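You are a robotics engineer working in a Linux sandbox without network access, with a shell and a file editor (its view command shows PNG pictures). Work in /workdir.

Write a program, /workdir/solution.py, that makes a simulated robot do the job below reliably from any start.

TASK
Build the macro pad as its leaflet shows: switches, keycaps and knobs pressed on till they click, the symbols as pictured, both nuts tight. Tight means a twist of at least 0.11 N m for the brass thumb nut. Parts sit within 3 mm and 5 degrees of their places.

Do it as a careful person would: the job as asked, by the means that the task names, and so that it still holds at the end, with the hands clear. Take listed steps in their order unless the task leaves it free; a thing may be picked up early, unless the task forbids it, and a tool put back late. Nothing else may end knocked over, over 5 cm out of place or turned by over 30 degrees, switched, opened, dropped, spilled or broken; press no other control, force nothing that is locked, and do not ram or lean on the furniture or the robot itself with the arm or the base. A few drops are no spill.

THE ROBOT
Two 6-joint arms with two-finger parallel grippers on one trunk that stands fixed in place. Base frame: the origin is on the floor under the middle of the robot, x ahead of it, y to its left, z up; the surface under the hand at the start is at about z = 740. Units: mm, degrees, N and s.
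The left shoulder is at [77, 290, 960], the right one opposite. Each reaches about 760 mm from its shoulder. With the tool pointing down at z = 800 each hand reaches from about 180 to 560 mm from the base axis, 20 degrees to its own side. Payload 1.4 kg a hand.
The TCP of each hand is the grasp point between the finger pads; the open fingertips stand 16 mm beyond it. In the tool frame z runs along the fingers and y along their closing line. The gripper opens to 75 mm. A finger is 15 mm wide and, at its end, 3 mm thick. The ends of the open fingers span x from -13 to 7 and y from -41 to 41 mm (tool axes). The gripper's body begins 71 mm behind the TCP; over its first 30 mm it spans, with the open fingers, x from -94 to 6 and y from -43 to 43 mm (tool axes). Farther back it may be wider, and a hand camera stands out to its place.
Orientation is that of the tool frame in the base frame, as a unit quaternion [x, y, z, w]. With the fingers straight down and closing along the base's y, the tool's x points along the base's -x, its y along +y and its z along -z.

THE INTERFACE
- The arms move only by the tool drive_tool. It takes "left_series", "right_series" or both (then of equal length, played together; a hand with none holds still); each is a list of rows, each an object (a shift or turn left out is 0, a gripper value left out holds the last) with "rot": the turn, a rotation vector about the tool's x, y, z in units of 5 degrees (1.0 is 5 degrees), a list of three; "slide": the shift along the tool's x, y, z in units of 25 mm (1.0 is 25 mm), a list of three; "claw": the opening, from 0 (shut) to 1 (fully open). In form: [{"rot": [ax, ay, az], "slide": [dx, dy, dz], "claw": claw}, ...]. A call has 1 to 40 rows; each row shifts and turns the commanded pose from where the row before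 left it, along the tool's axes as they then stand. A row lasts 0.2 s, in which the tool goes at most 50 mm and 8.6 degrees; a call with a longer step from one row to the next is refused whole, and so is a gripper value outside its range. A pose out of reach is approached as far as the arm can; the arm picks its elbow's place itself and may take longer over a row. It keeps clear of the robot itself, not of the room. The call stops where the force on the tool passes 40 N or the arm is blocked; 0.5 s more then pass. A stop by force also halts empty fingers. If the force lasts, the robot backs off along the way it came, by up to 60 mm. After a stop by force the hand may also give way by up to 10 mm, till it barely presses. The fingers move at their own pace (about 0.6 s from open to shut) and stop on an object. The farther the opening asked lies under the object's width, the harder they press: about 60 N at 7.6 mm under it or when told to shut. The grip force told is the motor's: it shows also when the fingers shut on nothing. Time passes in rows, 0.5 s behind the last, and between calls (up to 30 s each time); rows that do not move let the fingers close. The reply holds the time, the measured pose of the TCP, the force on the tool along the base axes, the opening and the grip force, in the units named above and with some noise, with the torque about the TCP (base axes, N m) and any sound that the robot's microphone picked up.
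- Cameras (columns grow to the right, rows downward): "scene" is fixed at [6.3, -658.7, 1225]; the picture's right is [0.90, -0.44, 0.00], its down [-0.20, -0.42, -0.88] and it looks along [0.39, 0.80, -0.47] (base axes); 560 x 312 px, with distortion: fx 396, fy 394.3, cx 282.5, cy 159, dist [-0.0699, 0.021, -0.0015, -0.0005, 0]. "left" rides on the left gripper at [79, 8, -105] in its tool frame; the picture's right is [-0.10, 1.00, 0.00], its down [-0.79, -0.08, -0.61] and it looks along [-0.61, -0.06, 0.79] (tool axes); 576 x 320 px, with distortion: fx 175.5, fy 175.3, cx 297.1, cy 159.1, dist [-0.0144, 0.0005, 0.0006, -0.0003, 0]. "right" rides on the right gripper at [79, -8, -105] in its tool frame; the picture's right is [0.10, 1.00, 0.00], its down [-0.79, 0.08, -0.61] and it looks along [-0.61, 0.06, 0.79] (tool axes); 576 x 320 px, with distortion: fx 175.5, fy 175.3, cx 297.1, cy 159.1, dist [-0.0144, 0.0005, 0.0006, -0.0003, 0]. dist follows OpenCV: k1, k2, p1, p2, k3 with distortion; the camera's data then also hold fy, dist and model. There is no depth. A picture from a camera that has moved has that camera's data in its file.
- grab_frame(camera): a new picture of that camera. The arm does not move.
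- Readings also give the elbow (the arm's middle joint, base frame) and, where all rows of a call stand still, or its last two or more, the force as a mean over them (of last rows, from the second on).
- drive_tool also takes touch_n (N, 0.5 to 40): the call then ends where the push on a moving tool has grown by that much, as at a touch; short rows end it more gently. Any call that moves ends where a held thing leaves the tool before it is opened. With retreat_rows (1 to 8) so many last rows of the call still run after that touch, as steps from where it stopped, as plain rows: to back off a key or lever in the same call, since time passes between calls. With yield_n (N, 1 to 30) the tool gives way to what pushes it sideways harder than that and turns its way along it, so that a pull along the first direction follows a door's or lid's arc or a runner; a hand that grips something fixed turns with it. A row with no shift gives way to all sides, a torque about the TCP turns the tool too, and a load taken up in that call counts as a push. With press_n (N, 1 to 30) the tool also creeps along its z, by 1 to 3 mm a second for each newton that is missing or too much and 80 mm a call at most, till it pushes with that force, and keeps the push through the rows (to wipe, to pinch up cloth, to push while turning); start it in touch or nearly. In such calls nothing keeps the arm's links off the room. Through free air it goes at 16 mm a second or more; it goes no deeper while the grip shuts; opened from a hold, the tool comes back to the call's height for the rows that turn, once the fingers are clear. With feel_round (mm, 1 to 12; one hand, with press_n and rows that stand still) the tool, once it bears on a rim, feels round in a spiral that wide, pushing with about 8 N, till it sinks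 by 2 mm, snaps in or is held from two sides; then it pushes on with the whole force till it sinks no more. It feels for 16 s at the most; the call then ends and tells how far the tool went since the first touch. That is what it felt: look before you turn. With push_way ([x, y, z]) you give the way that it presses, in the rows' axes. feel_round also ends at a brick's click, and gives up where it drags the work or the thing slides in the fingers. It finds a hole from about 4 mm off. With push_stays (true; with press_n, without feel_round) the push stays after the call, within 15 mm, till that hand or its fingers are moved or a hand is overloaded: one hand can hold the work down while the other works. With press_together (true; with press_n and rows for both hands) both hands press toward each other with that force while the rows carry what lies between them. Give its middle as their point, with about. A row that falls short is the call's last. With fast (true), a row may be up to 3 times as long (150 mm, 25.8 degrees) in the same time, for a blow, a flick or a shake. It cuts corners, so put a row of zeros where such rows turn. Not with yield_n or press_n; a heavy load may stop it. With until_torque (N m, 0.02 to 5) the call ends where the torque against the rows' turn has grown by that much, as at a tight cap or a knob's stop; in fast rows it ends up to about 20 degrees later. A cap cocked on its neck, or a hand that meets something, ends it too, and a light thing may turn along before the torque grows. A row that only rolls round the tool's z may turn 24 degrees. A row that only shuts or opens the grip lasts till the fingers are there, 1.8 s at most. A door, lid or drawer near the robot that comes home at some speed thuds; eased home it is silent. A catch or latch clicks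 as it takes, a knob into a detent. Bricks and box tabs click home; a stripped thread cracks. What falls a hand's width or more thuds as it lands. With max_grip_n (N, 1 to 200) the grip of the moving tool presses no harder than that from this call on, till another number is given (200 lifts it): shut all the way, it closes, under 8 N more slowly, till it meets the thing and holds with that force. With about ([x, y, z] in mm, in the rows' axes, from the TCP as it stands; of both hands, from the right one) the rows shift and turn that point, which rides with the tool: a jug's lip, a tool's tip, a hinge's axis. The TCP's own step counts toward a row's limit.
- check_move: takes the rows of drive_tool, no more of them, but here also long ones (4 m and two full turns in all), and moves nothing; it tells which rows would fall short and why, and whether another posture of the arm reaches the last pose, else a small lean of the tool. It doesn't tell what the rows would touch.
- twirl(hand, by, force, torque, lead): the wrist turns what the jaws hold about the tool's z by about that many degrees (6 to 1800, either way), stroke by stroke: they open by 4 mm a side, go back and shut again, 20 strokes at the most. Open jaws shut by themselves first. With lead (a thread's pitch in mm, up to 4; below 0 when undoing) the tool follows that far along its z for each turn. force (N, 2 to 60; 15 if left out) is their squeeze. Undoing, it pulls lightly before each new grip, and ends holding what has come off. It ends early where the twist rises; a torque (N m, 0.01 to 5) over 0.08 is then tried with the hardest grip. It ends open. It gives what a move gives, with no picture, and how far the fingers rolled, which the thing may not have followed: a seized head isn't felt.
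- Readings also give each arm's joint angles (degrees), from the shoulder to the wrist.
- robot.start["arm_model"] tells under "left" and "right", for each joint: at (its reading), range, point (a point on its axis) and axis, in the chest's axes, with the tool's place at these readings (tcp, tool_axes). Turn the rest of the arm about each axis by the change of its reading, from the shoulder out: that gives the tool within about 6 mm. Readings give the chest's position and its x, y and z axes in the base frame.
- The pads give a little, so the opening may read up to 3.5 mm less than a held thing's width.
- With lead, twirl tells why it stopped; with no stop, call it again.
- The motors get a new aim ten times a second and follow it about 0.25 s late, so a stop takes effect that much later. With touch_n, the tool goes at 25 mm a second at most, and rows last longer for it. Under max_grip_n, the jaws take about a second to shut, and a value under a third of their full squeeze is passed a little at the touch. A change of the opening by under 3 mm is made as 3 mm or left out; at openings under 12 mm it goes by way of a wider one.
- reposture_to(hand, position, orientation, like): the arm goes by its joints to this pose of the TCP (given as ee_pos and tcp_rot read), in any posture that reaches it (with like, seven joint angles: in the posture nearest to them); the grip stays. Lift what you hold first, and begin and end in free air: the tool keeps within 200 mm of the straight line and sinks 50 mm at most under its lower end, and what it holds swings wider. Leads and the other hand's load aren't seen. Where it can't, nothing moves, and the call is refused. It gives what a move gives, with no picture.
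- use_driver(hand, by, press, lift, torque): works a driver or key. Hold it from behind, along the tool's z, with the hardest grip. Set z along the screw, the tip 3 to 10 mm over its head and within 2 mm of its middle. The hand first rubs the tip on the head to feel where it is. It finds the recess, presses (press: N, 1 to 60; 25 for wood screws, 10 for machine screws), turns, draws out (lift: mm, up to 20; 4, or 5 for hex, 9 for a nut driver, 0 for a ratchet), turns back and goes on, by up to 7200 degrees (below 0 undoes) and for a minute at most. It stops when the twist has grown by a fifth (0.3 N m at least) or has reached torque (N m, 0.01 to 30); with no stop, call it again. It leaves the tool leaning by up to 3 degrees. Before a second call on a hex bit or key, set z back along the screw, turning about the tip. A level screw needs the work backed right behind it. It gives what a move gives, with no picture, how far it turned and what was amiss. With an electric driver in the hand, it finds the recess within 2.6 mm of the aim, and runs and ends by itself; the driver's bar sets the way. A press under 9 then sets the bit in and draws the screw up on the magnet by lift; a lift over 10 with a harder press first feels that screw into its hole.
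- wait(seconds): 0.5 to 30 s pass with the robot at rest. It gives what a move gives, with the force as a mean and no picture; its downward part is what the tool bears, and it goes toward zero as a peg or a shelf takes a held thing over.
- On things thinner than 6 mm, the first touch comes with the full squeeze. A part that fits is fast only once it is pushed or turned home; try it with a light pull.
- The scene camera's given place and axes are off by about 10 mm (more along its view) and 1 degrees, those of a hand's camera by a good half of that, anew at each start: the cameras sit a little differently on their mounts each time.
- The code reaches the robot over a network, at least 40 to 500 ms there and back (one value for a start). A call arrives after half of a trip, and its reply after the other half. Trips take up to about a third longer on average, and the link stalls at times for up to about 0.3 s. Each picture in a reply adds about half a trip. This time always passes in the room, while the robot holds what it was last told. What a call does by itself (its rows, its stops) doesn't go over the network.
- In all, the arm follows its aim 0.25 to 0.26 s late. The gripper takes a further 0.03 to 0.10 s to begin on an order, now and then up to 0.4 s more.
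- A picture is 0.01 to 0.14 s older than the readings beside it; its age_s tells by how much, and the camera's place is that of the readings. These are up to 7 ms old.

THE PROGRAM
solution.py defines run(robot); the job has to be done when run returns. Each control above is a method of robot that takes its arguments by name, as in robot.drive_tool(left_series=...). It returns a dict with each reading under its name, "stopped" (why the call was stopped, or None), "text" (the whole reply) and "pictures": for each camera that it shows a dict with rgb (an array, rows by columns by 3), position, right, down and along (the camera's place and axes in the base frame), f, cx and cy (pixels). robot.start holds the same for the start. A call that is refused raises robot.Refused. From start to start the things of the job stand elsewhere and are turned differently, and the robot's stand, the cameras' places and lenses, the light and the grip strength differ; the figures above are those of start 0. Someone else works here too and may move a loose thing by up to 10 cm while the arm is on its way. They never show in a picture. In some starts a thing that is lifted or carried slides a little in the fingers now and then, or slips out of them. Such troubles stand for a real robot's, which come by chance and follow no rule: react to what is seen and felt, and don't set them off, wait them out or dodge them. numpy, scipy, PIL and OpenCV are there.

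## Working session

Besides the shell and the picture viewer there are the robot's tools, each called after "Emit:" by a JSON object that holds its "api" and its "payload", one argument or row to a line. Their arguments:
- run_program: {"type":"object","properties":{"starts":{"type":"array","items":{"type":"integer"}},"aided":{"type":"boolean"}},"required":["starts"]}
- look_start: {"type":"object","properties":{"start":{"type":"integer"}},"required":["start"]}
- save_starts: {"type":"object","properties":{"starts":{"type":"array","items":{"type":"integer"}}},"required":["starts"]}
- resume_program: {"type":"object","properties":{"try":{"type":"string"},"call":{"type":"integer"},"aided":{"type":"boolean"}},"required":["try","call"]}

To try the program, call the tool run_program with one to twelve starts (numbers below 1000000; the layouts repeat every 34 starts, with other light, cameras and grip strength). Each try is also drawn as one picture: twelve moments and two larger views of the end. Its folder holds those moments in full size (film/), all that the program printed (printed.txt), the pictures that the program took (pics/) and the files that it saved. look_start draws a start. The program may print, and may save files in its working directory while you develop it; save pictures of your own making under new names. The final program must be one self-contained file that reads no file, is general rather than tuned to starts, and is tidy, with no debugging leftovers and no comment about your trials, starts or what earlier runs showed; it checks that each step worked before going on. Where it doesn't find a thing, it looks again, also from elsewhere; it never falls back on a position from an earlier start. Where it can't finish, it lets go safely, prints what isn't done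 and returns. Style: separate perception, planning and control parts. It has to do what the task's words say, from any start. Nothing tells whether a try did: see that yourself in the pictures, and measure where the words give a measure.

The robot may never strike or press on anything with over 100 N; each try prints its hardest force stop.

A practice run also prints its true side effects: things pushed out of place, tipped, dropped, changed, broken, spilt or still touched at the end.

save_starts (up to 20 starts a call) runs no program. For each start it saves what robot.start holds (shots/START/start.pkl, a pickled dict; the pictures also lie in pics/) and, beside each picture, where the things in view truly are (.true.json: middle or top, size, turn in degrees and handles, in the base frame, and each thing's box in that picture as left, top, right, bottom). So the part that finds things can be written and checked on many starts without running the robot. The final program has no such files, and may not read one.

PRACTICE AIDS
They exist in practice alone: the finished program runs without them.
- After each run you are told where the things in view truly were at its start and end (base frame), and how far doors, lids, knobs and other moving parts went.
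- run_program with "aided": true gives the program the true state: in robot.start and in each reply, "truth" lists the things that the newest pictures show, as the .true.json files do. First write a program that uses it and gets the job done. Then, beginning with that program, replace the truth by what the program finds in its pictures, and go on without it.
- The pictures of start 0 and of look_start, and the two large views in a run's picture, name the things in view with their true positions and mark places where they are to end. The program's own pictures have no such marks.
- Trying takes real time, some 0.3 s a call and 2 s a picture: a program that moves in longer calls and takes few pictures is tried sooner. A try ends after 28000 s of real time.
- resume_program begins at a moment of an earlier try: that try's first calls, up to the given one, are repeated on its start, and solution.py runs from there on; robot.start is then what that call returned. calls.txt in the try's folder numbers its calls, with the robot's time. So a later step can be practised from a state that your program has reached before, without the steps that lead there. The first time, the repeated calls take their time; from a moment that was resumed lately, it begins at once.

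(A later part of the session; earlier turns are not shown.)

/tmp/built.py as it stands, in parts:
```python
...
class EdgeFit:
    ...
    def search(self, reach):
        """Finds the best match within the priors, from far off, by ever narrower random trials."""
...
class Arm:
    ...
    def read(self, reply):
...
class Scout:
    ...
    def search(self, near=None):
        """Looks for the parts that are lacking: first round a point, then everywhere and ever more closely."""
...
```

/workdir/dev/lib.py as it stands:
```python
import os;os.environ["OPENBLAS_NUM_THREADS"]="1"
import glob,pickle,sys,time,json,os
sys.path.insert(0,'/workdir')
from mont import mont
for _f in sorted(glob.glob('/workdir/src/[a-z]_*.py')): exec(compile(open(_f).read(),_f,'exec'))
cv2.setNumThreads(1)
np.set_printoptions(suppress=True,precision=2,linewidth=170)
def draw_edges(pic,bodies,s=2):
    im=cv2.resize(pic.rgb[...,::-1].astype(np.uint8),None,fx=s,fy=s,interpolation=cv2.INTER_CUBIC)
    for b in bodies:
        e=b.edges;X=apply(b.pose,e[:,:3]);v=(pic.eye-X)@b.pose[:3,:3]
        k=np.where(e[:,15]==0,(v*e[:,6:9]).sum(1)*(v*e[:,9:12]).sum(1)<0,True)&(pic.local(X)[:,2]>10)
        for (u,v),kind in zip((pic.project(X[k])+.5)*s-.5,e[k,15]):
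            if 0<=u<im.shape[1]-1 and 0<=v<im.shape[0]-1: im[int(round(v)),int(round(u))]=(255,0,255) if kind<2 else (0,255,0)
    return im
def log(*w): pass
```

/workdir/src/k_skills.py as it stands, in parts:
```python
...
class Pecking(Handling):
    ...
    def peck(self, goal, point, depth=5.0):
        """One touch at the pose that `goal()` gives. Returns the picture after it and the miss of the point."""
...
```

```bash
cd /workdir/dev; cat > pk2.py <<'EOF'
import sys,re,glob,numpy as np
def nums(s): return np.array(list(map(float,re.findall(r'-?\d+\.?\d*',s))))
for run in sys.argv[1:]:
    D=[];out=[]
    for f in sorted(glob.glob(f'/workdir/runs/{int(run):03d}_start*/log.txt')):
        S=f.split('start')[1].split('/')[0];L=open(f).read().splitlines();on=False
        for i,l in enumerate(L):
            if ' plan ' in l:
                on=' plan fit switch' in l;roll=0
                if on: lean=int(re.search(r' l(-?\d+)',l).group(1))
            if not on: continue
            if ' held ' in l and len(l.split())>5: roll=float(l.split()[5])
            if ' gauge ' in l: hold=nums(re.findall(r'\[([^\]]*)\]',l)[2])
            if ' peck ' in l: m=nums(re.findall(r'\[([^\]]*)\]',l)[1]);D.append(m[2]);t0=re.search(r' t(\d+)>',l);t0=t0.group(1) if t0 else '?'
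            if ' pressed ' in l:
                t=re.search(r'y(-?\d+) t(\d+)>',l);cy=float(l.split(']')[-1]);w=l.split()
                a=np.radians(lean);low=16*np.cos(a)+7*np.sin(a) if lean>=0 else 16*np.cos(a)-4*np.sin(a);stick=hold[2]*np.cos(a)+hold[0]*np.sin(a)+8-low
                out.append((float(w[3]),f'{S:>2}:{w[0]:4} l{lean:2d} roll{roll:5.1f} out{stick:4.1f} peck[{m[0]:4.1f} {m[1]:4.1f} {m[2]:4.1f}] -> {w[2]} {w[3][:3]} slip {w[4][:3]} t{t0}>{t.group(2)} dy{(float(t.group(1))-cy+45)%90-45:3.0f}'))
    print(run,np.histogram(-np.array(D),np.arange(-.25,4,.25))[0])
    out=[o[1] for o in sorted(out)];h=(len(out)+1)//2
    for a,b in zip(out[:h],out[h:]+['']): print(a,'|',b)
EOF
python pk2.py 36 41
```

```text
36 [15 55  3  1  1  3  5  1  4  3  0  4  1  5  4  6]
19:681  l30 roll  0.0 out 4.3 peck[-1.1  0.2 -2.5] -> 0 2.4 slip 0.0 t5>5 dy -0 |  0:202  l 0 roll  0.0 out 5.7 peck[-0.0 -0.3 -2.1] -> 0 5.0 slip 0.1 t3>3 dy  1
19:577  l30 roll  0.0 out 4.2 peck[-0.1  0.1 -1.7] -> 0 2.5 slip 0.0 t5>5 dy -0 |  4:220  l10 roll  0.0 out 6.1 peck[ 0.0 -0.5 -3.7] -> 1 5.2 slip 0.1 t0>1 dy  1
19:597  l30 roll  0.0 out 4.3 peck[ 0.4  0.2 -2.6] -> 0 2.5 slip 0.0 t6>6 dy -0 | 22:364  l20 roll  0.0 out 6.5 peck[-0.8 -0.8 -3.7] -> 1 5.6 slip 0.0 t0>0 dy  0
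19:639  l30 roll  0.0 out 4.3 peck[ 0.7  0.7 -2.6] -> 0 2.6 slip 0.0 t5>5 dy -0 | 15:215  l 0 roll  0.0 out 7.4 peck[-0.1 -0.7 -4.8] -> 1 5.8 slip 0.1 t0>0 dy  0
19:744  l30 roll  0.0 out 5.2 peck[ 0.0 -0.3 -3.2] -> 0 3.1 slip 0.0 t2>2 dy  1 | 15:248  l 0 roll  0.0 out 7.6 peck[-0.0 -1.2 -4.8] -> 1 5.8 slip 0.1 t1>1 dy  0
19:516  l30 roll  0.0 out 5.0 peck[ 0.0  1.3 -3.5] -> 0 3.5 slip 0.0 t2>2 dy -0 | 15:294  l 0 roll  0.0 out 7.4 peck[ 0.1 -0.7 -3.4] -> 1 5.9 slip 0.1 t0>0 dy  0
 4:354  l20 roll  0.0 out 5.5 peck[ 0.3 -0.9 -2.0] -> 0 4.0 slip 0.0 t3>3 dy  1 | 19:418  l20 roll  0.0 out 6.2 peck[ 0.5 -1.4 -1.9] -> 1 5.9 slip 0.0 t1>0 dy -1
 4:426  l30 roll  0.0 out 5.0 peck[ 0.2 -0.1 -1.8] -> 0 4.2 slip 0.0 t1>1 dy  1 | 22:228  l 0 roll  0.0 out 7.1 peck[-0.3 -0.7 -3.7] -> 1 5.9 slip 0.3 t0>0 dy -0
29:328  l20 roll  0.0 out 4.8 peck[-0.1  0.2 -3.4] -> 0 4.3 slip 0.0 t0>0 dy -0 |  0:285  l 0 roll  0.0 out 7.6 peck[ 0.0 -1.2 -1.9] -> 1 5.9 slip 0.0 t1>0 dy -0
19:462  l20 roll  0.0 out 5.6 peck[-0.5  0.2 -4.5] -> 0 4.4 slip 0.0 t0>0 dy  1 | 29:200  l 0 roll  0.0 out 7.1 peck[ 0.1 -0.8 -3.2] -> 1 5.9 slip 0.0 t0>0 dy  0
15:328  l10 roll  0.0 out 5.4 peck[ 0.1 -0.8 -3.5] -> 0 4.5 slip 0.3 t2>2 dy -0 | 15:160  l 0 roll  0.0 out 7.5 peck[-0.0 -0.6 -3.8] -> 1 5.9 slip 0.2 t0>0 dy  0
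22:318  l 0 roll  0.0 out 5.1 peck[ 0.1 -0.7 -3.8] -> 0 4.6 slip 0.0 t1>1 dy -0 |  0:243  l 0 roll  0.0 out 6.8 peck[ 0.2 -0.7 -3.4] -> 1 5.9 slip 0.1 t0>0 dy -0
 0:332  l 0 roll  0.0 out 5.6 peck[ 0.2 -1.3 -3.1] -> 0 4.6 slip 0.0 t4>4 dy -0 | 22:275  l 0 roll  0.0 out 6.8 peck[-0.7 -1.3 -3.3] -> 1 6.0 slip 0.2 t1>0 dy -0
 4:308  l10 roll  0.0 out 5.8 peck[ 0.2 -0.9 -2.1] -> 0 4.6 slip 1.2 t1>1 dy -0 | 29:269  l 0 roll  0.0 out 6.9 peck[-0.0 -1.1 -2.9] -> 1 6.0 slip 0.1 t0>0 dy  0
 4:262  l10 roll  0.0 out 5.8 peck[ 0.9 -0.5 -3.7] -> 0 4.8 slip 1.2 t0>0 dy -0 | 22:196  l 0 roll  0.0 out 6.9 peck[-0.0 -1.1 -3.2] -> 1 6.2 slip 0.1 t3>2 dy -0
29:161  l 0 roll  0.0 out 4.8 peck[-0.6 -1.3 -3.1] -> 0 4.9 slip 0.1 t7>7 dy  0 | 29:235  l 0 roll  0.0 out 7.4 peck[-0.2 -1.2 -2.6] -> 1 6.2 slip 0.1 t2>2 dy  0
 0:579  l20 roll  0.0 out 5.5 peck[ 0.1  0.6 -1.9] -> 0 4.9 slip 0.0 t1>1 dy -1 | 
41 [ 26 171  38  24   9  24   6   6   8   8   2   5   6   4   3   7]
19:437  l30 roll -6.5 out 4.4 peck[ 0.0  0.7 -1.8] -> 0 1.6 slip 0.0 t1>1 dy  0 | 10:837  l10 roll  0.3 out 5.8 peck[ 0.1  1.4 -2.8] -> 0 3.2 slip 0.2 t0>0 dy  0
10:510  l 0 roll  6.0 out 4.6 peck[-0.5 -0.3 -1.7] -> 0 1.6 slip 0.1 t2>2 dy  0 | 19:632  l30 roll -1.1 out 4.7 peck[ 0.0 -1.7 -3.3] -> 0 3.3 slip 0.0 t0>1 dy -1
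24:226  l20 roll -5.7 out 3.9 peck[ 0.1 -0.2 -1.7] -> 0 1.7 slip 1.1 t0>0 dy -1 | 10:284  l 0 roll -2.4 out 5.3 peck[-0.6 -0.8 -2.5] -> 0 3.5 slip 0.4 t1>1 dy  0
 7:506  l10 roll  5.6 out 4.3 peck[ 0.3 -0.5 -1.8] -> 0 1.7 slip 0.8 t2>2 dy  0 |  5:397  l30 roll  0.1 out 5.1 peck[ 0.1 -0.5 -3.6] -> 0 3.6 slip 0.0 t0>0 dy -1
10:480  l 0 roll  6.6 out 4.6 peck[ 0.7 -0.5 -1.8] -> 0 1.8 slip 0.1 t2>2 dy  1 | 18:989  l45 roll  1.6 out 4.1 peck[-0.9 -0.6 -2.9] -> 0 3.6 slip 0.0 t1>1 dy -1
10:444  l 0 roll  6.5 out 4.7 peck[-0.1 -1.6 -1.9] -> 0 1.9 slip 0.0 t2>2 dy  0 |  1:521  l20 roll -3.0 out 5.3 peck[ 0.2  0.2 -3.7] -> 0 3.7 slip 0.0 t1>1 dy -0
10:550  l 0 roll  6.6 out 4.7 peck[ 2.1 -1.2 -1.9] -> 0 1.9 slip 0.8 t2>1 dy  0 | 24:386  l20 roll  2.5 out 6.1 peck[-0.2 -0.7 -1.9] -> 0 3.8 slip 0.0 t1>2 dy  0
10:564  l 0 roll  5.7 out 4.7 peck[-0.7  0.2 -1.9] -> 0 1.9 slip 0.2 t2>2 dy  0 |  5:461  l 0 roll -3.7 out 5.4 peck[-0.1 -1.0 -3.7] -> 0 3.9 slip 0.0 t3>3 dy -1
 7:478  l10 roll  4.5 out 4.3 peck[-0.4 -0.6 -2.1] -> 0 2.0 slip 0.8 t3>3 dy  0 |  1:223  l10 roll  0.1 out 4.5 peck[-0.6  0.3 -1.6] -> 0 4.0 slip 0.1 t1>1 dy -0
19:415  l30 roll -6.5 out 4.6 peck[ 0.0 -0.3 -2.0] -> 0 2.0 slip 0.0 t1>1 dy -1 | 24:592  l30 roll  2.1 out 6.2 peck[-0.4  0.3 -3.5] -> 0 4.1 slip 0.0 t0>0 dy  0
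10:533  l 0 roll  6.4 out 4.9 peck[ 0.2  0.2 -2.0] -> 0 2.0 slip 0.8 t2>2 dy  0 | 24:332  l20 roll -1.4 out 6.2 peck[-0.7  0.2 -4.1] -> 0 4.2 slip 0.3 t1>1 dy -0
10:458  l 0 roll  6.4 out 4.8 peck[ 0.2 -1.2 -2.0] -> 0 2.1 slip 0.8 t2>2 dy  0 |  7:338  l20 roll  0.1 out 5.6 peck[-0.4  0.8 -3.3] -> 0 4.2 slip 0.0 t1>1 dy  0
24:534  l38 roll -4.2 out 4.0 peck[-0.0 -1.0 -2.2] -> 0 2.1 slip 0.0 t0>1 dy -2 | 19:265  l20 roll -0.1 out 4.7 peck[-0.4 -0.0 -4.2] -> 0 4.2 slip 0.0 t1>1 dy  0
 7:448  l10 roll  2.3 out 4.3 peck[-0.9  0.3 -2.2] -> 0 2.2 slip 0.3 t3>2 dy  0 | 10:391  l 0 roll -3.0 out 6.2 peck[ 0.1 -0.7 -4.3] -> 0 4.3 slip 0.6 t0>0 dy  0
 7:432  l10 roll  3.4 out 4.3 peck[ 0.1 -0.7 -2.2] -> 0 2.2 slip 1.1 t3>3 dy  0 |  3:391  l10 roll  1.9 out 5.1 peck[ 0.3 -0.6 -3.5] -> 0 4.4 slip 0.3 t0>0 dy  1
 7:462  l10 roll  3.2 out 4.3 peck[ 1.0  0.0 -1.5] -> 0 2.3 slip 0.8 t3>3 dy  0 | 10:346  l 0 roll -0.6 out 6.5 peck[ 0.2 -1.5 -2.9] -> 0 4.4 slip 0.1 t2>2 dy -1
18:796  l45 roll  1.9 out 3.9 peck[ 0.0  1.2 -2.2] -> 0 2.3 slip 0.0 t1>1 dy -0 |  3:347  l10 roll  2.3 out 5.6 peck[ 0.2 -0.8 -4.7] -> 0 4.7 slip 0.7 t1>1 dy  1
 3:521  l20 roll-10.6 out 4.3 peck[-0.3 -0.4 -2.3] -> 0 2.4 slip 0.7 t2>1 dy  0 |  7:573  l10 roll -5.5 out 6.8 peck[ 0.3  1.3 -4.3] -> 0 4.8 slip 0.9 t2>2 dy  0
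19:362  l30 roll -1.6 out 4.2 peck[ 0.3 -0.4 -1.9] -> 0 2.5 slip 0.0 t0>0 dy  0 | 18:462  l30 roll -1.3 out 5.6 peck[-0.8 -0.4 -1.6] -> 0 4.8 slip 0.2 t1>1 dy -1
 1:265  l10 roll -5.0 out 4.2 peck[ 0.6 -0.2 -2.7] -> 0 2.6 slip 0.0 t0>0 dy -0 |  1:466  l20 roll -0.9 out 6.1 peck[ 0.6  2.0 -4.8] -> 0 4.9 slip 0.0 t2>2 dy -0
 1:322  l10 roll -1.8 out 3.9 peck[ 0.2 -0.5 -2.8] -> 0 2.8 slip 0.0 t1>1 dy -0 |  7:210  l 0 roll  1.7 out 5.7 peck[-0.1 -0.1 -3.7] -> 0 4.9 slip 0.3 t0>1 dy -1
10:793  l10 roll -7.7 out 5.8 peck[ 1.4  1.9 -2.8] -> 0 2.8 slip 0.9 t0>0 dy  0 |  5:277  l 0 roll -3.1 out 6.0 peck[-0.3 -0.4 -3.9] -> 0 5.0 slip 0.0 t2>2 dy -0
24:685  l10 roll  6.3 out 4.7 peck[ 0.3  0.3 -2.6] -> 0 2.9 slip 0.0 t0>0 dy -1 | 19:695  l38 roll -0.0 out 6.5 peck[ 0.2 -0.9 -4.7] -> 0 5.1 slip 0.0 t0>1 dy -1
10:625  l10 roll -2.3 out 5.1 peck[ 0.1 -0.5 -2.5] -> 0 3.0 slip 0.4 t1>1 dy  0 |  3:248  l 0 roll  1.3 out 5.9 peck[ 0.1 -0.5 -2.6] -> 0 5.1 slip 0.1 t2>2 dy  0
19:313  l20 roll -0.8 out 4.2 peck[ 0.0  0.1 -3.1] -> 0 3.1 slip 0.0 t0>0 dy  0 |  7:248  l 0 roll -1.1 out 6.0 peck[ 0.0 -0.3 -3.7] -> 1 5.2 slip 0.0 t0>0 dy  0
 3:569  l20 roll -5.3 out 4.3 peck[ 0.8 -0.1 -3.0] -> 0 3.1 slip 0.5 t2>2 dy  1 |  7:284  l 0 roll  0.7 out 6.8 peck[ 0.1 -0.7 -4.8] -> 1 5.8 slip 0.0 t1>0 dy -0
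18:647  l45 roll  2.1 out 4.3 peck[ 0.0 -0.0 -2.9] -> 0 3.1 slip 0.0 t1>1 dy -0 |  3:303  l 0 roll -4.6 out 6.7 peck[ 0.4 -0.7 -3.4] -> 1 5.9 slip 0.1 t2>2 dy  0
 5:321  l-25 roll -4.0 out 5.0 peck[-0.1 -0.3 -3.0] -> 0 3.1 slip 0.0 t2>2 dy -1 |  5:246  l 0 roll -1.2 out 7.8 peck[ 0.0 -0.4 -2.4] -> 1 6.0 slip 0.2 t2>2 dy  0
18:232  l30 roll  1.9 out 3.6 peck[-0.5 -0.2 -3.1] -> 0 3.2 slip 0.4 t2>2 dy -1 | 
```

```bash
cd /workdir/runs; f(){ awk -v a=$2 -v b=$3 '$1>=a && $1<=b' 041_start$1/log.txt | grep -vE "locate 1|height|held" | sed -E 's/ case\[.*\]/ c/' | cut -c1-170; }; f 19 1157 1183 | tail -5; echo; f 10 785 793 | tail -5; echo; f 3 515 521; echo; f 24 1255 1267 | tail -4; echo; f 5 334 362; echo; f 10 220 239; echo; f 1 671 745; grep -h " closed " 041_start*/log.txt | grep "<sw" | awk '{print $3}' | sort | uniq -c | tr '\n' ' '
```

```text
1161 hover 532 546 545 1.64 [-33.6 -295.0 6.6]y139t0 [-33.5 -295.1 6.4]y139t0 #1161 <red [-34 -295 6] y139 t0>
1171 closed 17.6 17.8 [-0.6 -0.4 0.2][-0.3 0.3 -0.7] [2.9 0.0 12.6] wanted [4.0 0.0 13.0] <red [-34 -295 6] y139 t0> c2.1
1180 gauge [-24.0 0.0] [-1.3 0.5 1.1] 3.30 [1.5 0.9 14.0] #1180 <red [-5 44 34] y-88 t1> c2.1
1182 gauge [-24.0 0.0] [0.40 -0.50 0.11] 6.80 [1.3 0.9 14.2] #1182 <red [-3 41 34] y-88 t1> c2.1
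1183 TROUBLE a pose is out of reach 

787 peck [0.4 -1.3] [-1.7 3.3 -0.7] 1.70 0 #787 <sw [18 2 28] y-90 t2> c-0.3
789 peck [0.5 1.4] [1.7 -0.8 -0.7] 3.80 0 #789 <sw [22 0 28] y-90 t0> c-0.3
791 peck [-1.2 -0.7] [1.4 1.9 -2.8] 0.30 0 #791 <sw [20 1 26] y-90 t0> c-0.3
793 pressed 0 2.89 0.93 #793 <sw [20 1 26] y-90 t0> c-0.4
793 TROUBLE a pose is out of reach 

515 peck [-0.1 1.1] [-0.6 -0.5 -0.6] -0.30 0 #515 <sw [15 -9 28] y-90 t1> c-0.1
517 peck [-0.5 -1.1] [0.4 0.7 1.4] -0.60 0 #517 <sw [15 -9 30] y-89 t1> c-0.1
519 peck [1.0 0.4] [-0.3 -0.4 -2.3] -1.30 0 #519 <sw [16 -9 26] y-90 t2> c-0.0
521 pressed 0 2.42 0.74 #521 <sw [16 -9 26] y-90 t1> c-0.0
521 TROUBLE a pose is out of reach 

1264 gauge [-24.0 -12.0] [-0.3 -0.4 -1.0] 3.30 [1.7 0.7 11.4] #1264 <red [-7 -38 32] y-89 t2> c1.9
1266 gauge [-24.0 -12.0] [0.8 -1.5 -0.1] 6.00 [1.8 0.7 11.2] #1266 <red [-6 -38 32] y-89 t1> c1.9
1267 TROUBLE a pose is out of reach 

334 seen -3.98 1 <sw [55 62 22] y180 t0> c-0.1
334 DONE switch 3 clock 918 real 739 cpu 174
334 plan fit switch [-138.8 79.0 -4.0]y77t0 (right y167 l38 o25 sq1 c0.8) 4.74 90.0 
337 hover 118 91.7 100 274 [-139.0 78.9 -4.0]y76t0 [-139.6 79.0 -4.3]y73t0 #337 <sw [-139 79 -4] y167 t0>
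337 TROUBLE the switch is not where it was 
344 inspect [-139.0 78.9 -4.0] 3 608 switch [-138.7 79.3 -4.0]y77t0 (#340 #342 #344) <sw [-139 79 -4] y167 t0>
344 spots 
344 plan fit switch [-138.7 79.3 -4.0]y77t0 (right y167 l38 o25 sq1 c0.9) 5.77 90.0 
346 hover 62.9 37.6 43.6 303 [-139.1 78.7 -4.0]y76t0 [-138.8 78.8 -3.9]y73t0 #346 <sw [-139 79 -4] y167 t0>
346 TROUBLE the switch is not where it was 
353 inspect [-139.1 78.7 -4.0] 3 539 switch [-138.7 79.2 -3.9]y77t0 (#349 #351 #353) <sw [-139 79 -4] y167 t0>
353 spots 
353 plan fit switch [-138.7 79.2 -3.9]y77t0 (right y167 l38 o25 sq1 c2.6) 8.58 90.0 
355 hover 88.0 83.7 93.0 306 [-139.0 78.9 -3.9]y77t0 [-139.5 78.9 -4.2]y73t0 #355 <sw [-139 79 -4] y167 t0>
355 TROUBLE the switch is not where it was 
362 inspect [-139.0 78.9 -3.9] 3 536 switch [-138.7 79.1 -4.0]y77t0 (#358 #360 #362) <sw [-139 79 -4] y167 t0>
362 spots 
362 plan fit switch [-138.7 79.1 -4.0]y77t0 (right y167 l30 o25 sq1 c5.1) 11.5 90.0 

220 DONE drawing the case nearer clock 654 real 633 cpu 167
220 plan fit switch [-108.7 45.2 8.1]y-2t0 (left y-92 l0 o24 sq1 c0.0) 0.01 -90.0 
223 hover 142 130 556 0.24 [-109.1 44.3 8.1]y-4t0 [-109.1 41.7 7.9]y-2t0 #223 <sw [-109 45 8] y88 t0>
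223 TROUBLE the switch is not where it was 
230 inspect [-109.1 44.3 8.1] 3 480 switch [-108.0 45.1 8.0]y-3t0 (#226 #228 #230) <sw [-109 45 8] y88 t0>
230 spots 
230 plan fit switch [-108.0 45.1 8.0]y-3t0 (left y-93 l0 o24 sq1 c0.2) 0.28 -90.0 
232 hover 87.8 85.7 481 0.63 [-107.7 44.5 8.0]y-2t0 [-109.0 41.8 8.2]y-2t0 #232 <sw [-109 45 8] y88 t0>
232 TROUBLE the switch is not where it was 
239 inspect [-107.7 44.5 8.0] 3 536 switch [-108.7 42.7 8.6]y-3t0 (#235 #237 #239) <sw [-109 45 8] y88 t0>
239 spots 
239 plan fit switch [-34.7 161.2 8.0]y28t0 (left y-62 l0 o25 sq1 c0.0) 0.95 -90.0 

671 DONE nut 1 clock 1303 real 1073 cpu 148
671 plan move nut [-136.1 119.1 -3.0]y-83t89 (left y7 l0 o27 sq1 c0.0) [-96.8 148.7 21.6]y60t180 
675 hover -131 -139 -54.3 28.7 [-136.3 119.3 -3.0]y-83t89 [-130.5 113.3 -3.2]y101t38 #675 <->
675 TROUBLE the nut is not where it was 
682 inspect [-136.3 119.3 -3.0] 3 () () [-136.3 119.3 -4.0]y0t0 (#678 #680 #682) <->
692 spots (2.40 (-177 172)) (1.50 (-60 97)) (0.90 (-85 -100)) (0.70 (-57 -97)) 
698 inspect [-60.0 97.5 7.0] 3 () () [-60.0 97.5 8.0]y0t0 (#694 #696 #698) <->
705 inspect [-177.5 172.5 -5.0] 3 127 nut [-178.4 174.6 -2.9]y20t95 (#700 #703 #705) <nut [-178 173 -4] y-73 t90>
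705 spots 
705 spots 
705 plan move nut [-178.4 174.6 -2.9]y20t95 (right y110 l38 o27 sq1 c1.9) [-89.9 218.9 18.6]y135t145 
708 hover 142 140 352 3.74 [-178.8 173.6 -2.9]y23t95 [-177.2 171.5 -2.9]y-75t89 #708 <nut [-178 173 -4] y-73 t90>
708 TROUBLE the nut is not where it was 
717 inspect [-178.8 173.6 -2.9] 3 182 nut [-178.5 170.8 -3.2]y103t85 (#712 #714 #717) <nut [-178 173 -4] y-73 t90>
717 spots 
717 plan move nut [-178.5 170.8 -3.2]y103t85 (left y13 l-25 o27 sq1 c2.2) [-101.8 180.8 18.6]y135t135 
719 hover 95.1 97.5 80.8 0.88 [-178.0 171.7 -3.2]y107t85 [-177.8 172.1 -3.8]y103t88 #719 <nut [-178 173 -4] y-73 t90>
728 closed 16.0 17.1 [0.6 0.2 -0.2][-0.2 0.2 0.3] [0.8 0.0 12.6] wanted [1.5 0.0 13.0] <nut [-178 173 -4] y-73 t90> c-0.9
735 put [-97.0 177.4 8.6]y45t16 [1.1 -2.5 -0.3][-0.3 -0.4 -0.2] <nut [-99 177 13] y-156 t159> c-0.9
743 inspect [-97.0 177.4 8.6] 3 540 nut [-101.4 179.4 7.1]y0t180 (#739 #741 #743) <nut [-102 179 7] y-157 t180>
743 spots 
743 plan move nut [-101.4 179.4 7.1]y0t180 (left y45 l-35 o27 sq1 c1.1) [-96.0 184.1 20.9]y90t135 
745 hover 348 345 376 9.29 [-101.6 179.4 7.1]y0t180 [-101.8 179.9 11.4]y0t180 #745 <nut [-102 179 7] y-157 t180>
      1 13.0       1 14.3      23 14.4      14 14.5      16 14.6       3 14.7       3 14.8 
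```

```bash
cd /workdir/dev; cat rp.py | head -30; python rp.py 41 5 f 337 340; cp ../v/a.png ../v/b.png; python rp.py 41 10 f 223 226; awk '$1>=205 && $1<=239' ../runs/041_start10/log.txt | grep locate | cut -c1-120
```

```text
from lib import *
def run_pics(run,S):
    d=glob.glob(f'/workdir/runs/{int(run):03d}_start{S}*')[0];M=[]
    with open(d+'/pics.pk','rb') as f:
        while 1:
            try: M.append(pickle.load(f))
            except EOFError: break
    F=sorted([f for f in glob.glob(d+'/pics/*.png') if not os.path.basename(f).startswith('000_')],key=lambda f:int(os.path.basename(f).split('_')[0]))
    F=F[len(F)-len(M):] if len(F)>=len(M) else F
    return {m['n']:dict(m,file=f) for m,f in zip(M,F)}
def pic(m):
    p=Picture.__new__(Picture);p.rgb=cv2.imread(m['file'])[...,::-1].astype(np.float32);p.height,p.width=p.rgb.shape[:2];p.K,p.dist=m['K'],m['dist'];p.hidden=np.zeros((p.height,p.width),np.uint8)
    p.pose=m['mount']
    for h in hand_hulls(m['opening']): p.hide(h)
    p.scenery=scenery(m['case'],m.get('frame',pose(p=(FRAME_X,0,RAIL_HEIGHT))));p.pose=m['pose'];p.n=m['n'];p.located=m['located'];assert m['hand'] in m['file'];return p
def crop(p,P,mm=17,size=150,label=''):
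    uv=p.project(P);r=mm*p.K[0,0]/p.local(P)[2]
    u,v=np.meshgrid(np.linspace(-r,r,size)+uv[0],np.linspace(-r,r,size)+uv[1])
    im=cv2.remap(p.rgb.astype(np.uint8),u.astype(np.float32),v.astype(np.float32),cv2.INTER_CUBIC)[::-1,::-1,::-1].copy()
    im=np.clip(im*min(2.5,110/np.median(p.rgb)),0,255).astype(np.uint8)
    cv2.putText(im,label or str(p.n),(2,10),0,0.35,(255,0,255),1);return im
def tip(m): return apply(m['pose']@inverse(m['mount']),(1.5,0,13))
if __name__=='__main__':
    # rp.py run start mode n...   mode: f (full, edges) | t (tip crop) | x,y,z (crop at a point)
    a=sys.argv;M=run_pics(a[1],a[2]);ims=[]
    N=[]
    for w in a[4:]: N+=[n for n in M if int(w.split('-')[0])<=n<=int(w.split('-')[-1])]
    for n in N:
        m=M[n];p=pic(m)
        if a[3]=='f':
223 locate 1 ((96 102) (152 198) (108 130)) [1.6 -2.5 -0.3][-0.1 -0.2 -0.3] 
228 locate 1 ((73 88) (133 176) (186 247)) [0.5 -2.8 0.1][0.1 -0.2 -0.1] 
237 locate 1 ((264 272) (48 111) (182 240)) [0.9 1.7 0.7][0.1 0.1 -0.2] 
```

View /workdir/v/b.png

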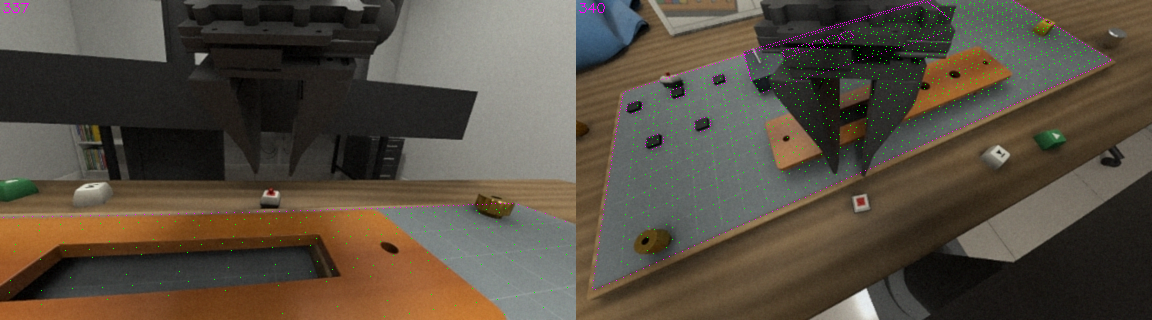

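View /workdir/v/a.png

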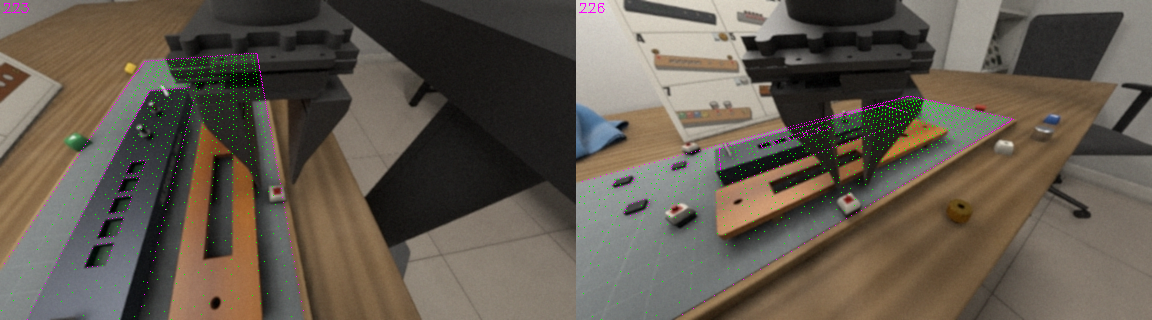

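```bash
cd /workdir/runs; f(){ awk -v a=$2 -v b=$3 '$1>=a && $1<=b' 041_start$1/log.txt | grep -vE "locate 1|held|spots" | sed -E 's/ case\[/ c[/' | cut -c1-150; }; f 24 895 1235 | grep -v "stroke 0" | awk '!/ nut [0-9]/ || (++k%4==0)' | head -90
```

```text
895 plan fit nut [112.2 67.9 7.1]y0t0 (right y0 l38 o27 sq1 c0.0) 2.71 -60.0 
900 hover 524 520 520 1.89 [111.8 68.1 7.1]y0t0 [111.8 68.1 7.1]y0t0 #900 <nut [112 68 7] y30 t0>
929 closed 15.7 17.1 [-0.4 -0.5 0.2][-0.0 -0.1 0.0] [5.9 0.0 13.8] wanted [4.0 0.0 13.0] <nut [112 68 7] y30 t0> c[17.3 0.5]0.5
939 gauge [15.0 -6.0] [1.6 1.5 0.4] 5.00 [3.0 -0.0 13.5] #939 <nut [35 -123 33] y-38 t1> c[17.3 0.9]0.4
941 gauge [15.0 -6.0] [-0.1 1.6 -0.0] 4.00 [3.1 -0.0 13.4] #941 <nut [33 -122 33] y-38 t1> c[17.4 1.1]0.4
945 peck [0.00 0.00] [-0.3 0.8 -3.2] 3.50 0 #945 <nut [18 -117 38] y-38 t0> c[17.2 0.9]0.3
946 pressed 0 3.19 0.27 #946 <nut [18 -117 38] y-38 t0> c[17.2 0.8]0.3
949    height 546 548 [0.0 0.2 10.7] [18.0 -117.3 37.4]y0t0 #949 
949 seen 10.7 0 <nut [18 -117 38] y-38 t0> c[17.2 0.9]0.3
949 plan stroke right 0.00 105 -80.0 
951    height 155 236 [-0.4 -0.1 11.1] [19.0 -119.3 41.7]y-158t93 #951 
951 TROUBLE the nut is not on its stud 
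958 inspect [17.8 -117.1 33.0] 3 91.4 nut [16.1 -115.6 35.4]y-158t87 (#954 #956 #958) <nut [18 -117 38] y-38 t0>
958 plan move nut [16.1 -115.6 35.4]y-158t87 (right y-68 l45 o27 sq1 c1.1) [24.0 -208.7 17.5]y90t145 
960 hover 69.4 74.7 398 18.2 [17.2 -116.6 35.4]y-160t87 [19.6 -120.7 35.9]y21t35 #960 <nut [18 -117 38] y-38 t0>
960 TROUBLE the nut is not where it was 
967 inspect [17.2 -116.6 35.4] 3 155 nut [19.3 -120.4 35.8]y121t91 (#963 #965 #967) <nut [18 -117 38] y-38 t0>
967 plan move nut [19.3 -120.4 35.8]y121t91 (right y-59 l0 o24 sq0 c0.2) [24.8 -198.7 21.7]y-120t180 
969 hover 253 267 463 1.45 [19.1 -120.0 35.8]y121t91 [18.4 -117.2 36.1]y0t0 #969 <nut [18 -117 38] y-38 t0>
969 TROUBLE the nut is not where it was 
976 inspect [19.1 -120.0 35.8] 3 266 nut [17.7 -116.6 37.7]y0t0 (#972 #974 #976) <nut [18 -117 38] y-38 t0>
976 plan fit nut [17.7 -116.6 37.7]y0t0 (right y105 l0 o27 sq1 c0.7) 0.75 60.0 
978 hover 511 521 577 16.5 [17.6 -116.8 37.7]y0t0 [16.2 -113.8 32.2]y0t0 #978 <nut [18 -117 38] y-38 t0>
995 closed 16.6 17.0 [-0.4 0.2 -0.0][0.3 0.0 0.2] [2.7 0.0 13.5] wanted [1.5 0.0 13.0] <nut [18 -117 38] y-38 t0> c[17.4 0.9]0.4
1006 gauge [15.0 6.0] [2.2 2.3 0.2] 3.10 [1.4 0.0 13.0] #1006 <nut [34 -109 33] y-83 t0> c[16.6 1.1]0.1
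1008 gauge [15.0 6.0] [-0.47 0.17 0.03] 6.00 [1.2 0.0 13.0] #1008 <nut [31 -111 33] y-83 t0> c[16.6 1.4]0.1
1012 peck [0.00 0.00] [-0.5 0.2 -1.0] 2.00 0 #1012 <nut [15 -117 40] y-83 t0> c[16.3 1.5]0.0
1014 peck [0.00 0.00] [0.1 -0.0 -1.2] 1.80 0 #1014 <nut [16 -117 40] y-84 t0> c[16.2 1.7]0.0
1016 peck [0.00 0.00] [-0.6 -0.0 -1.0] 2.20 0 #1016 <nut [15 -117 40] y-84 t0> c[16.2 1.8]0.0
1018 peck [0.00 0.00] [-0.1 -0.7 -3.3] 1.40 0 #1018 <nut [16 -117 38] y-84 t0> c[16.0 2.0]0.0
1019 pressed 0 3.29 0.03 #1019 <nut [16 -117 38] y-84 t0> c[16.0 2.0]0.0
1022    height 370 387 [0.0 0.2 9.3] [16.7 -114.2 33.5]y0t0 #1022 
1022 seen 9.30 0 <nut [16 -117 38] y-84 t0> c[16.0 1.9]0.0
1022 plan stroke right 0.00 105 -80.0 
1024    height 515 521 [-0.3 -0.2 10.0] [15.7 -116.3 37.0]y0t0 #1024 
1038    nut 457 [-0.6 -0.2 10.8] 11.2 
1066    nut 437 [-0.4 -0.1 9.3] 9.91 
1091    nut 353 [-0.4 0.3 7.1] 7.72 
1112 reply stopped in row 4 (right hand): the torque grew by the amount asked; the commanded pose is now the measured one 
1112 stroke 1 stopped in row 4 (right hand): the torque grew by  [0.06 0.03 -0.05] [2.7 1.7 1.3] <nut [22 -117 33] y-99 t0> c[19.7 0.3]1.5
1116    nut 289 [-0.3 -0.1 7.6] 6.67 
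1137 reply stopped in row 5 (right hand): the torque grew by the amount asked; the commanded pose is now the measured one 
1137 stroke 1 stopped in row 5 (right hand): the torque grew by  [0.09 -0.15 0.00] [0.6 0.5 -0.1] <nut [22 -117 33] y-112 t0> c[19.6 0.2]1.4
1141    nut 301 [-0.2 0.1 7.0] 6.86 
1157 TROUBLE the nut does not get tight 
1158 plan stroke right 0.00 105 -80.0 
1162    height 111 228 [-0.4 -0.2 7.2] [24.1 -120.7 38.8]y37t90 #1162 
1162 TROUBLE the nut is not on its stud 
1169 inspect [22.1 -117.7 33.0] 3 507 nut [21.5 -117.1 32.9]y0t0 (#1165 #1167 #1169) <nut [21 -117 33] y-115 t0>
1169 plan fit nut [21.5 -117.1 32.9]y0t0 (right y90 l0 o27 sq1 c0.6) 1.15 -45.0 
1171 hover 376 407 424 13.3 [21.2 -117.2 32.9]y0t0 [21.0 -115.4 30.1]y0t0 #1171 <nut [21 -117 33] y-115 t0>
1187 closed 16.0 17.1 [-0.7 -0.4 0.2][0.1 -0.0 -0.1] [1.7 0.0 13.0] wanted [1.5 0.0 13.0] <nut [21 -117 33] y-115 t0> c[19.2 0.3]1.3
1201 TROUBLE the case is not where it was 
1204 TROUBLE the case is not where it was 
1223 put [19.6 -183.1 37.0]y-118t6 [4.4 -16.4 -29.4][-4.5 -0.5 -0.3] <nut [21 -184 33] y-94 t0> c[19.0 0.3]1.2
1225 plan fit nut [19.6 -183.1 7.1]y-118t0 (right y0 l0 o27 sq1 c0.3) 0.87 -90.0 
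1227 TROUBLE the case is not where it was 
```

```bash
cd /workdir/dev; python rp.py 41 24 18,-117,36,24 949 951 954-958 960 963-969 1024 1112-1162; cp ../v/a.png ../v/b.png; python rp.py 41 24 f 951 1116; awk '$1>=1100 && $1<=1162' ../runs/041_start24/log.txt | sed -E 's/ case\[/ c[/; s/stopped in row/row/' | grep -v reply | cut -c1-140
```

```text
1103    nut 315 [-0.2 0.2 6.9] 7.42 
1105 stroke 0 row 18 (right hand): the held thing lef [0.00 -0.04 0.02] [-0.2 -1.0 -0.2] <nut [22 -117 33] y-98 t0> c[20.0 0.5]1.6
1110    nut 348 [-0.4 0.3 6.7] 6.93 
1112 stroke 1 row 4 (right hand): the torque grew by  [0.06 0.03 -0.05] [2.7 1.7 1.3] <nut [22 -117 33] y-99 t0> c[19.7 0.3]1.5
1116    nut 289 [-0.3 -0.1 7.6] 6.67 
1118 stroke 0 None [0.05 -0.08 0.05] [2.8 1.6 -1.1] <nut [22 -117 33] y-108 t0> c[19.7 0.2]1.4
1122    nut 313 [-0.2 0.0 7.2] 7.57 
1124 stroke 0 None [0.01 -0.07 0.05] [1.8 0.4 -0.2] <nut [22 -117 33] y-109 t0> c[19.7 0.1]1.4
1128    nut 310 [-0.2 0.0 7.1] 7.22 
1130 stroke 0 None [0.01 -0.04 0.01] [5.4 1.1 -0.5] <nut [22 -117 33] y-111 t0> c[19.6 0.1]1.4
1135    nut 322 [-0.4 0.0 6.9] 7.15 
1137 stroke 1 row 5 (right hand): the torque grew by  [0.09 -0.15 0.00] [0.6 0.5 -0.1] <nut [22 -117 33] y-112 t0> c[19.6 0.2]1.4
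1141    nut 301 [-0.2 0.1 7.0] 6.86 
1143 stroke 0 None [-0.02 -0.04 0.07] [4.2 1.7 -0.6] <nut [21 -117 33] y-113 t0> c[19.5 0.2]1.4
1147    nut 294 [-0.2 0.2 7.1] 7.03 
1149 stroke 0 None [0.04 -0.12 0.02] [4.1 0.5 -0.6] <nut [21 -117 33] y-113 t0> c[19.5 0.2]1.3
1153    nut 320 [-0.1 -0.1 7.4] 7.10 
1155 stroke 0 None [0.05 -0.05 0.06] [4.6 0.8 -1.9] <nut [21 -117 33] y-115 t0> c[19.4 0.1]1.3
1157 TROUBLE the nut does not get tight 
1158 plan stroke right 0.00 105 -80.0 
1162    height 111 228 [-0.4 -0.2 7.2] [24.1 -120.7 38.8]y37t90 #1162 
1162 TROUBLE the nut is not on its stud 
```

View /workdir/v/b.png

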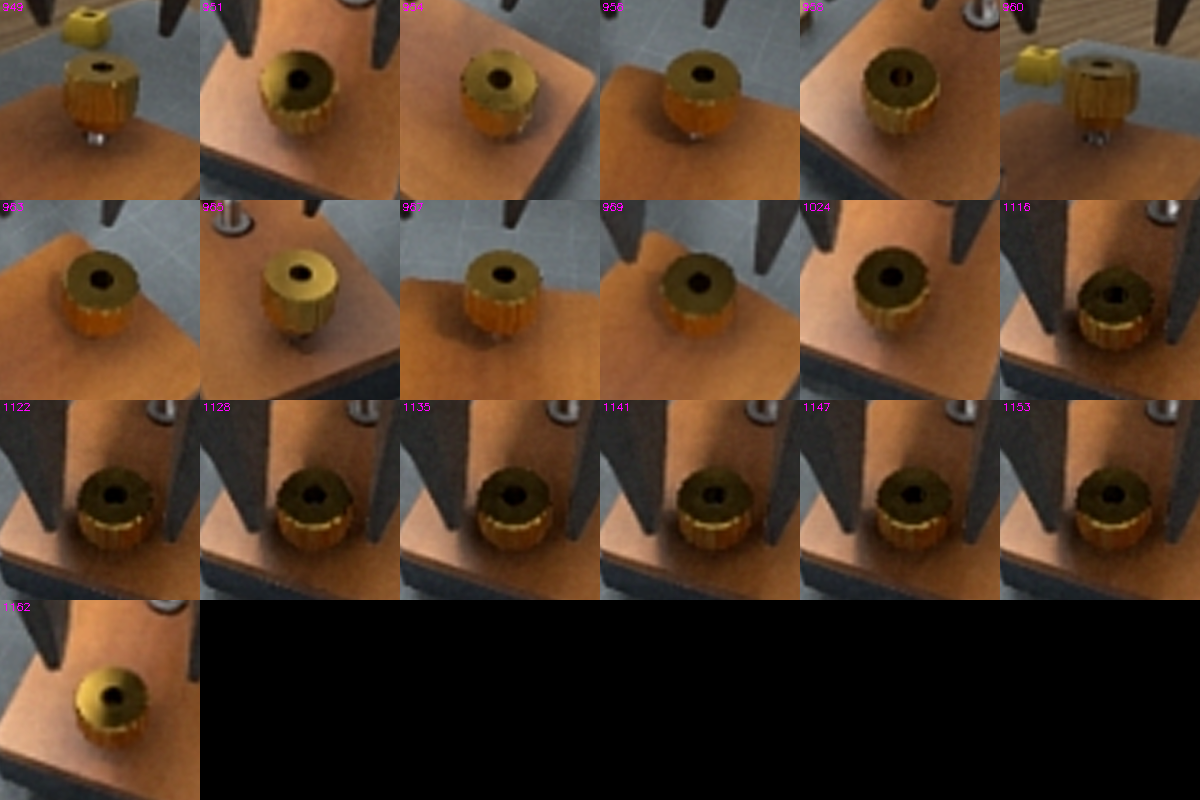

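View /workdir/v/a.png

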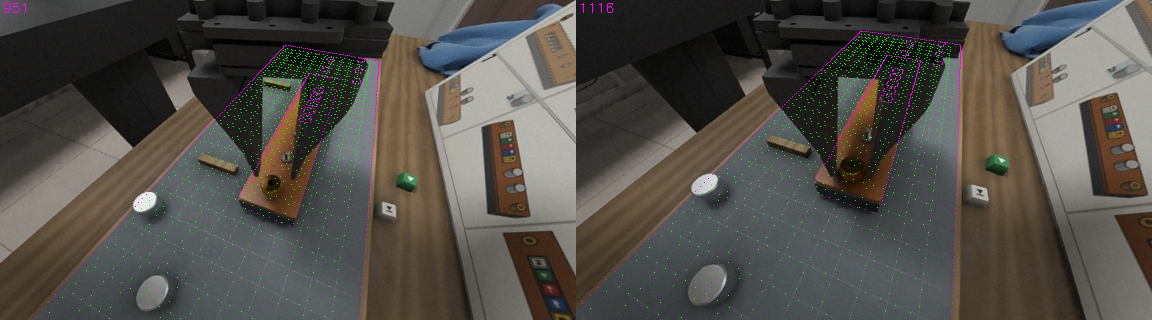

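```bash
cd /workdir/runs; f(){ awk -v a=$2 -v b=$3 '$1>=a && $1<=b' 041_start$1/log.txt | grep -vE "locate 1|held|spots" | sed -E 's/ case\[/ c[/' | cut -c1-160; }; grep -E "inspect|stock" 041_start18/log.txt | awk '$1<135' | grep -E "white|stock" | cut -c1-400; f 18 241 320 | head -16; echo ...; f 18 640 723 | head -14; echo ...; f 18 985 1070 | head -22; grep -h "stroke 0 .*torque" 036*/log.txt 041*/log.txt | wc -l;  grep -h "stroke . .*left" 036*/log.txt 041*/log.txt | wc -l; grep -h "stroke 0" 036*/log.txt 041*/log.txt | wc -l; grep -h "stroke 1" 036*/log.txt 041*/log.txt | wc -l
```

```text
96 inspect [157.5 -35.0 -5.0] 3 288 white keycap [156.0 -35.0 -5.7]y50t0 (#92 #94 #96) <white [155 -35 -6] y49 t0>
131 stock (knob [-144.7 -64.8 -3.4]y0t0 green keycap [-103.8 -192.0 6.5]y61t0 knob [-140.8 -313.0 -3.4]y0t0 yellow keycap [12.2 -328.9 -5.5]y-177t0 blue keycap [84.2 -280.9 6.4]y112t0 red keycap [175.0 -286.7 -5.5]y-43t0 white keycap [156.0 -35.0 -5.7]y50t0 switch [2.1 178.2 8.0]y63t0 switch [-86.7 256.3 8.0]y-5t0 switch [-144.8 244.0 -3.7]y81t0 nut [-108.9 168.3 7.1]y0t0 switch [-140.7 101.2 -3.8
241    height 199 221 [0.2 -0.1 -6.2] [21.8 80.0 21.0]y-3t0 #241 
241 seen -6.18 1 <sw [20 80 22] y-91 t0> c[19.5 -1.9]-0.8
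241 DONE switch 1 clock 615 real 535 cpu 107
241 plan fit switch [-86.7 256.3 8.0]y-5t0 (left y-5 l45 o24 sq1 c0.0) 4.47 -90.0 
243 hover 332 326 320 10.9 [-86.3 256.1 8.0]y-5t0 [-86.7 256.2 8.1]y-1t0 #243 <sw [-87 256 8] y-95 t0>
255 closed 14.6 14.5 [0.1 -0.1 -0.0][-0.6 0.2 -2.8] [4.5 0.0 13.7] wanted [4.7 0.0 13.7] <sw [-87 256 8] y-95 t0> c[19.5 -1.9]-0.8
264 gauge [-15.0 0.0] [1.8 -1.2 -0.1] 2.20 [3.6 0.0 14.1] #264 <sw [7 61 28] y179 t0> c[19.3 -1.9]-0.8
266 gauge [-15.0 0.0] [0.2 -0.9 0.1] 3.20 [3.6 0.0 14.1] #266 <sw [5 62 28] y178 t0> c[19.3 -1.9]-0.8
270 peck [0.00 0.00] [-0.5 1.1 -0.2] 2.60 0 #270 <sw [20 64 28] y178 t0> c[19.1 -1.8]-0.8
272 peck [0.00 0.00] [-0.6 -0.7 -0.2] 3.20 0 #272 <sw [19 63 28] y179 t1> c[19.1 -0.6]-0.8
274 peck [0.00 0.00] [-0.9 -1.5 -0.2] 2.50 0 #274 <sw [19 62 28] y178 t0> c[19.0 -0.4]-0.8
276 peck [0.00 0.00] [-0.4 1.0 -0.2] 3.60 0 #276 <sw [20 65 28] y178 t0> c[19.0 -0.2]-0.9
278 peck [-0.6 -0.1] [0.6 0.8 -0.1] 2.80 0 #278 <sw [20 65 28] y178 t0> c[19.0 -0.2]-0.8
280 peck [0.6 -0.8] [-0.3 1.1 -0.2] 3.40 0 #280 <sw [20 64 28] y179 t0> c[19.0 -0.2]-0.9
282 peck [-0.1 1.4] [-1.2 -1.0 -0.1] 3.20 0 #282 <sw [19 64 28] y178 t1> c[19.0 -0.1]-0.9
284 peck [-0.5 -1.4] [1.4 -0.7 -0.2] 5.00 0 #284 <sw [21 62 28] y179 t1> c[19.0 -0.1]-0.9
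...
641 peck [1.3 -0.7] [-0.6 0.5 -0.2] 4.60 0 #641 <sw [20 44 28] y89 t1> c[18.6 -0.9]-0.9
643 peck [-0.7 2.2] [-0.5 -0.7 -0.1] 2.30 0 #643 <sw [18 46 28] y89 t1> c[18.6 -1.0]-0.9
645 peck [-0.3 -2.6] [0.0 -0.0 -2.9] 2.40 0 #645 <sw [19 42 25] y89 t1> c[18.7 -0.9]-0.9
647 pressed 0 3.13 0.00 #647 <sw [19 42 25] y89 t1> c[18.6 -0.9]-0.9
650    height 49.1 91.4 [-0.1 -0.1 -4.2] [18.9 40.6 21.6]y-176t82 #650 
650 seen None 0 <sw [19 42 23] y89 t0> c[18.6 -0.9]-0.9
650 TROUBLE the switch is not in its seat 
657 inspect [19.0 41.0 24.6] 3 () () [19.0 41.0 27.8]y0t0 (#653 #655 #657) <sw [19 42 23] y89 t0>
723 inspect [15.0 40.9 26.8] 3 145 switch [17.5 52.4 28.2]y1t0 (#718 #720 #723) <sw [20 61 22] y89 t0>
723 inspect [14.7 26.9 33.4] 3 () () [14.7 26.9 27.9]y0t0 (#720 #718 #723) <sw [19 42 23] y89 t0>
723 inspect [18.3 42.2 24.1] 3 99.8 switch [18.2 47.4 27.9]y-1t0 (#723 #720 #718) <sw [19 42 23] y89 t0>
723 plan fit switch [-140.7 101.2 -3.8]y59t0 (right y59 l45 o25 sq1 c0.8) 7.45 90.0 
...
985 peck [0.00 0.00] [-0.4 -0.7 -1.3] 2.10 0 #985 <sw [19 4 27] y-92 t1> c[18.7 -2.4]-1.0
987 peck [0.00 0.00] [-0.9 -0.6 -2.9] 3.30 0 #987 <sw [19 4 25] y-92 t1> c[18.8 -2.3]-0.9
989 pressed 0 3.67 0.00 #989 <sw [18 4 25] y-92 t1> c[18.8 -2.4]-0.9
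992    height 38.6 65.0 [0.1 -0.7 -5.0] [19.9 2.6 22.6]y0t0 #992 
992 seen None 0 <sw [18 4 23] y-91 t0> c[18.6 -2.4]-1.0
992 TROUBLE the switch is not in its seat 
1000 inspect [17.5 2.6 24.4] 3 () () [17.5 2.6 28.0]y0t0 (#995 #998 #1000) <sw [18 4 23] y-91 t0>
1060 inspect [14.1 4.3 26.8] 3 267 switch [15.8 2.3 28.1]y-1t0 (#1058 #1044 #1060) <sw [18 4 23] y-91 t0>
1060 plan fit switch [15.8 2.3 28.1]y-1t0 (left y-91 l45 o24 sq1 c0.1) 6.75 0.00 
1063 hover -158 -161 -23.6 82.0 [16.4 5.0 28.1]y3t0 [17.7 9.2 25.0]y138t105 #1063 <sw [18 4 23] y-91 t0>
1063 TROUBLE the switch is not where it was 
0
27
288
100
```

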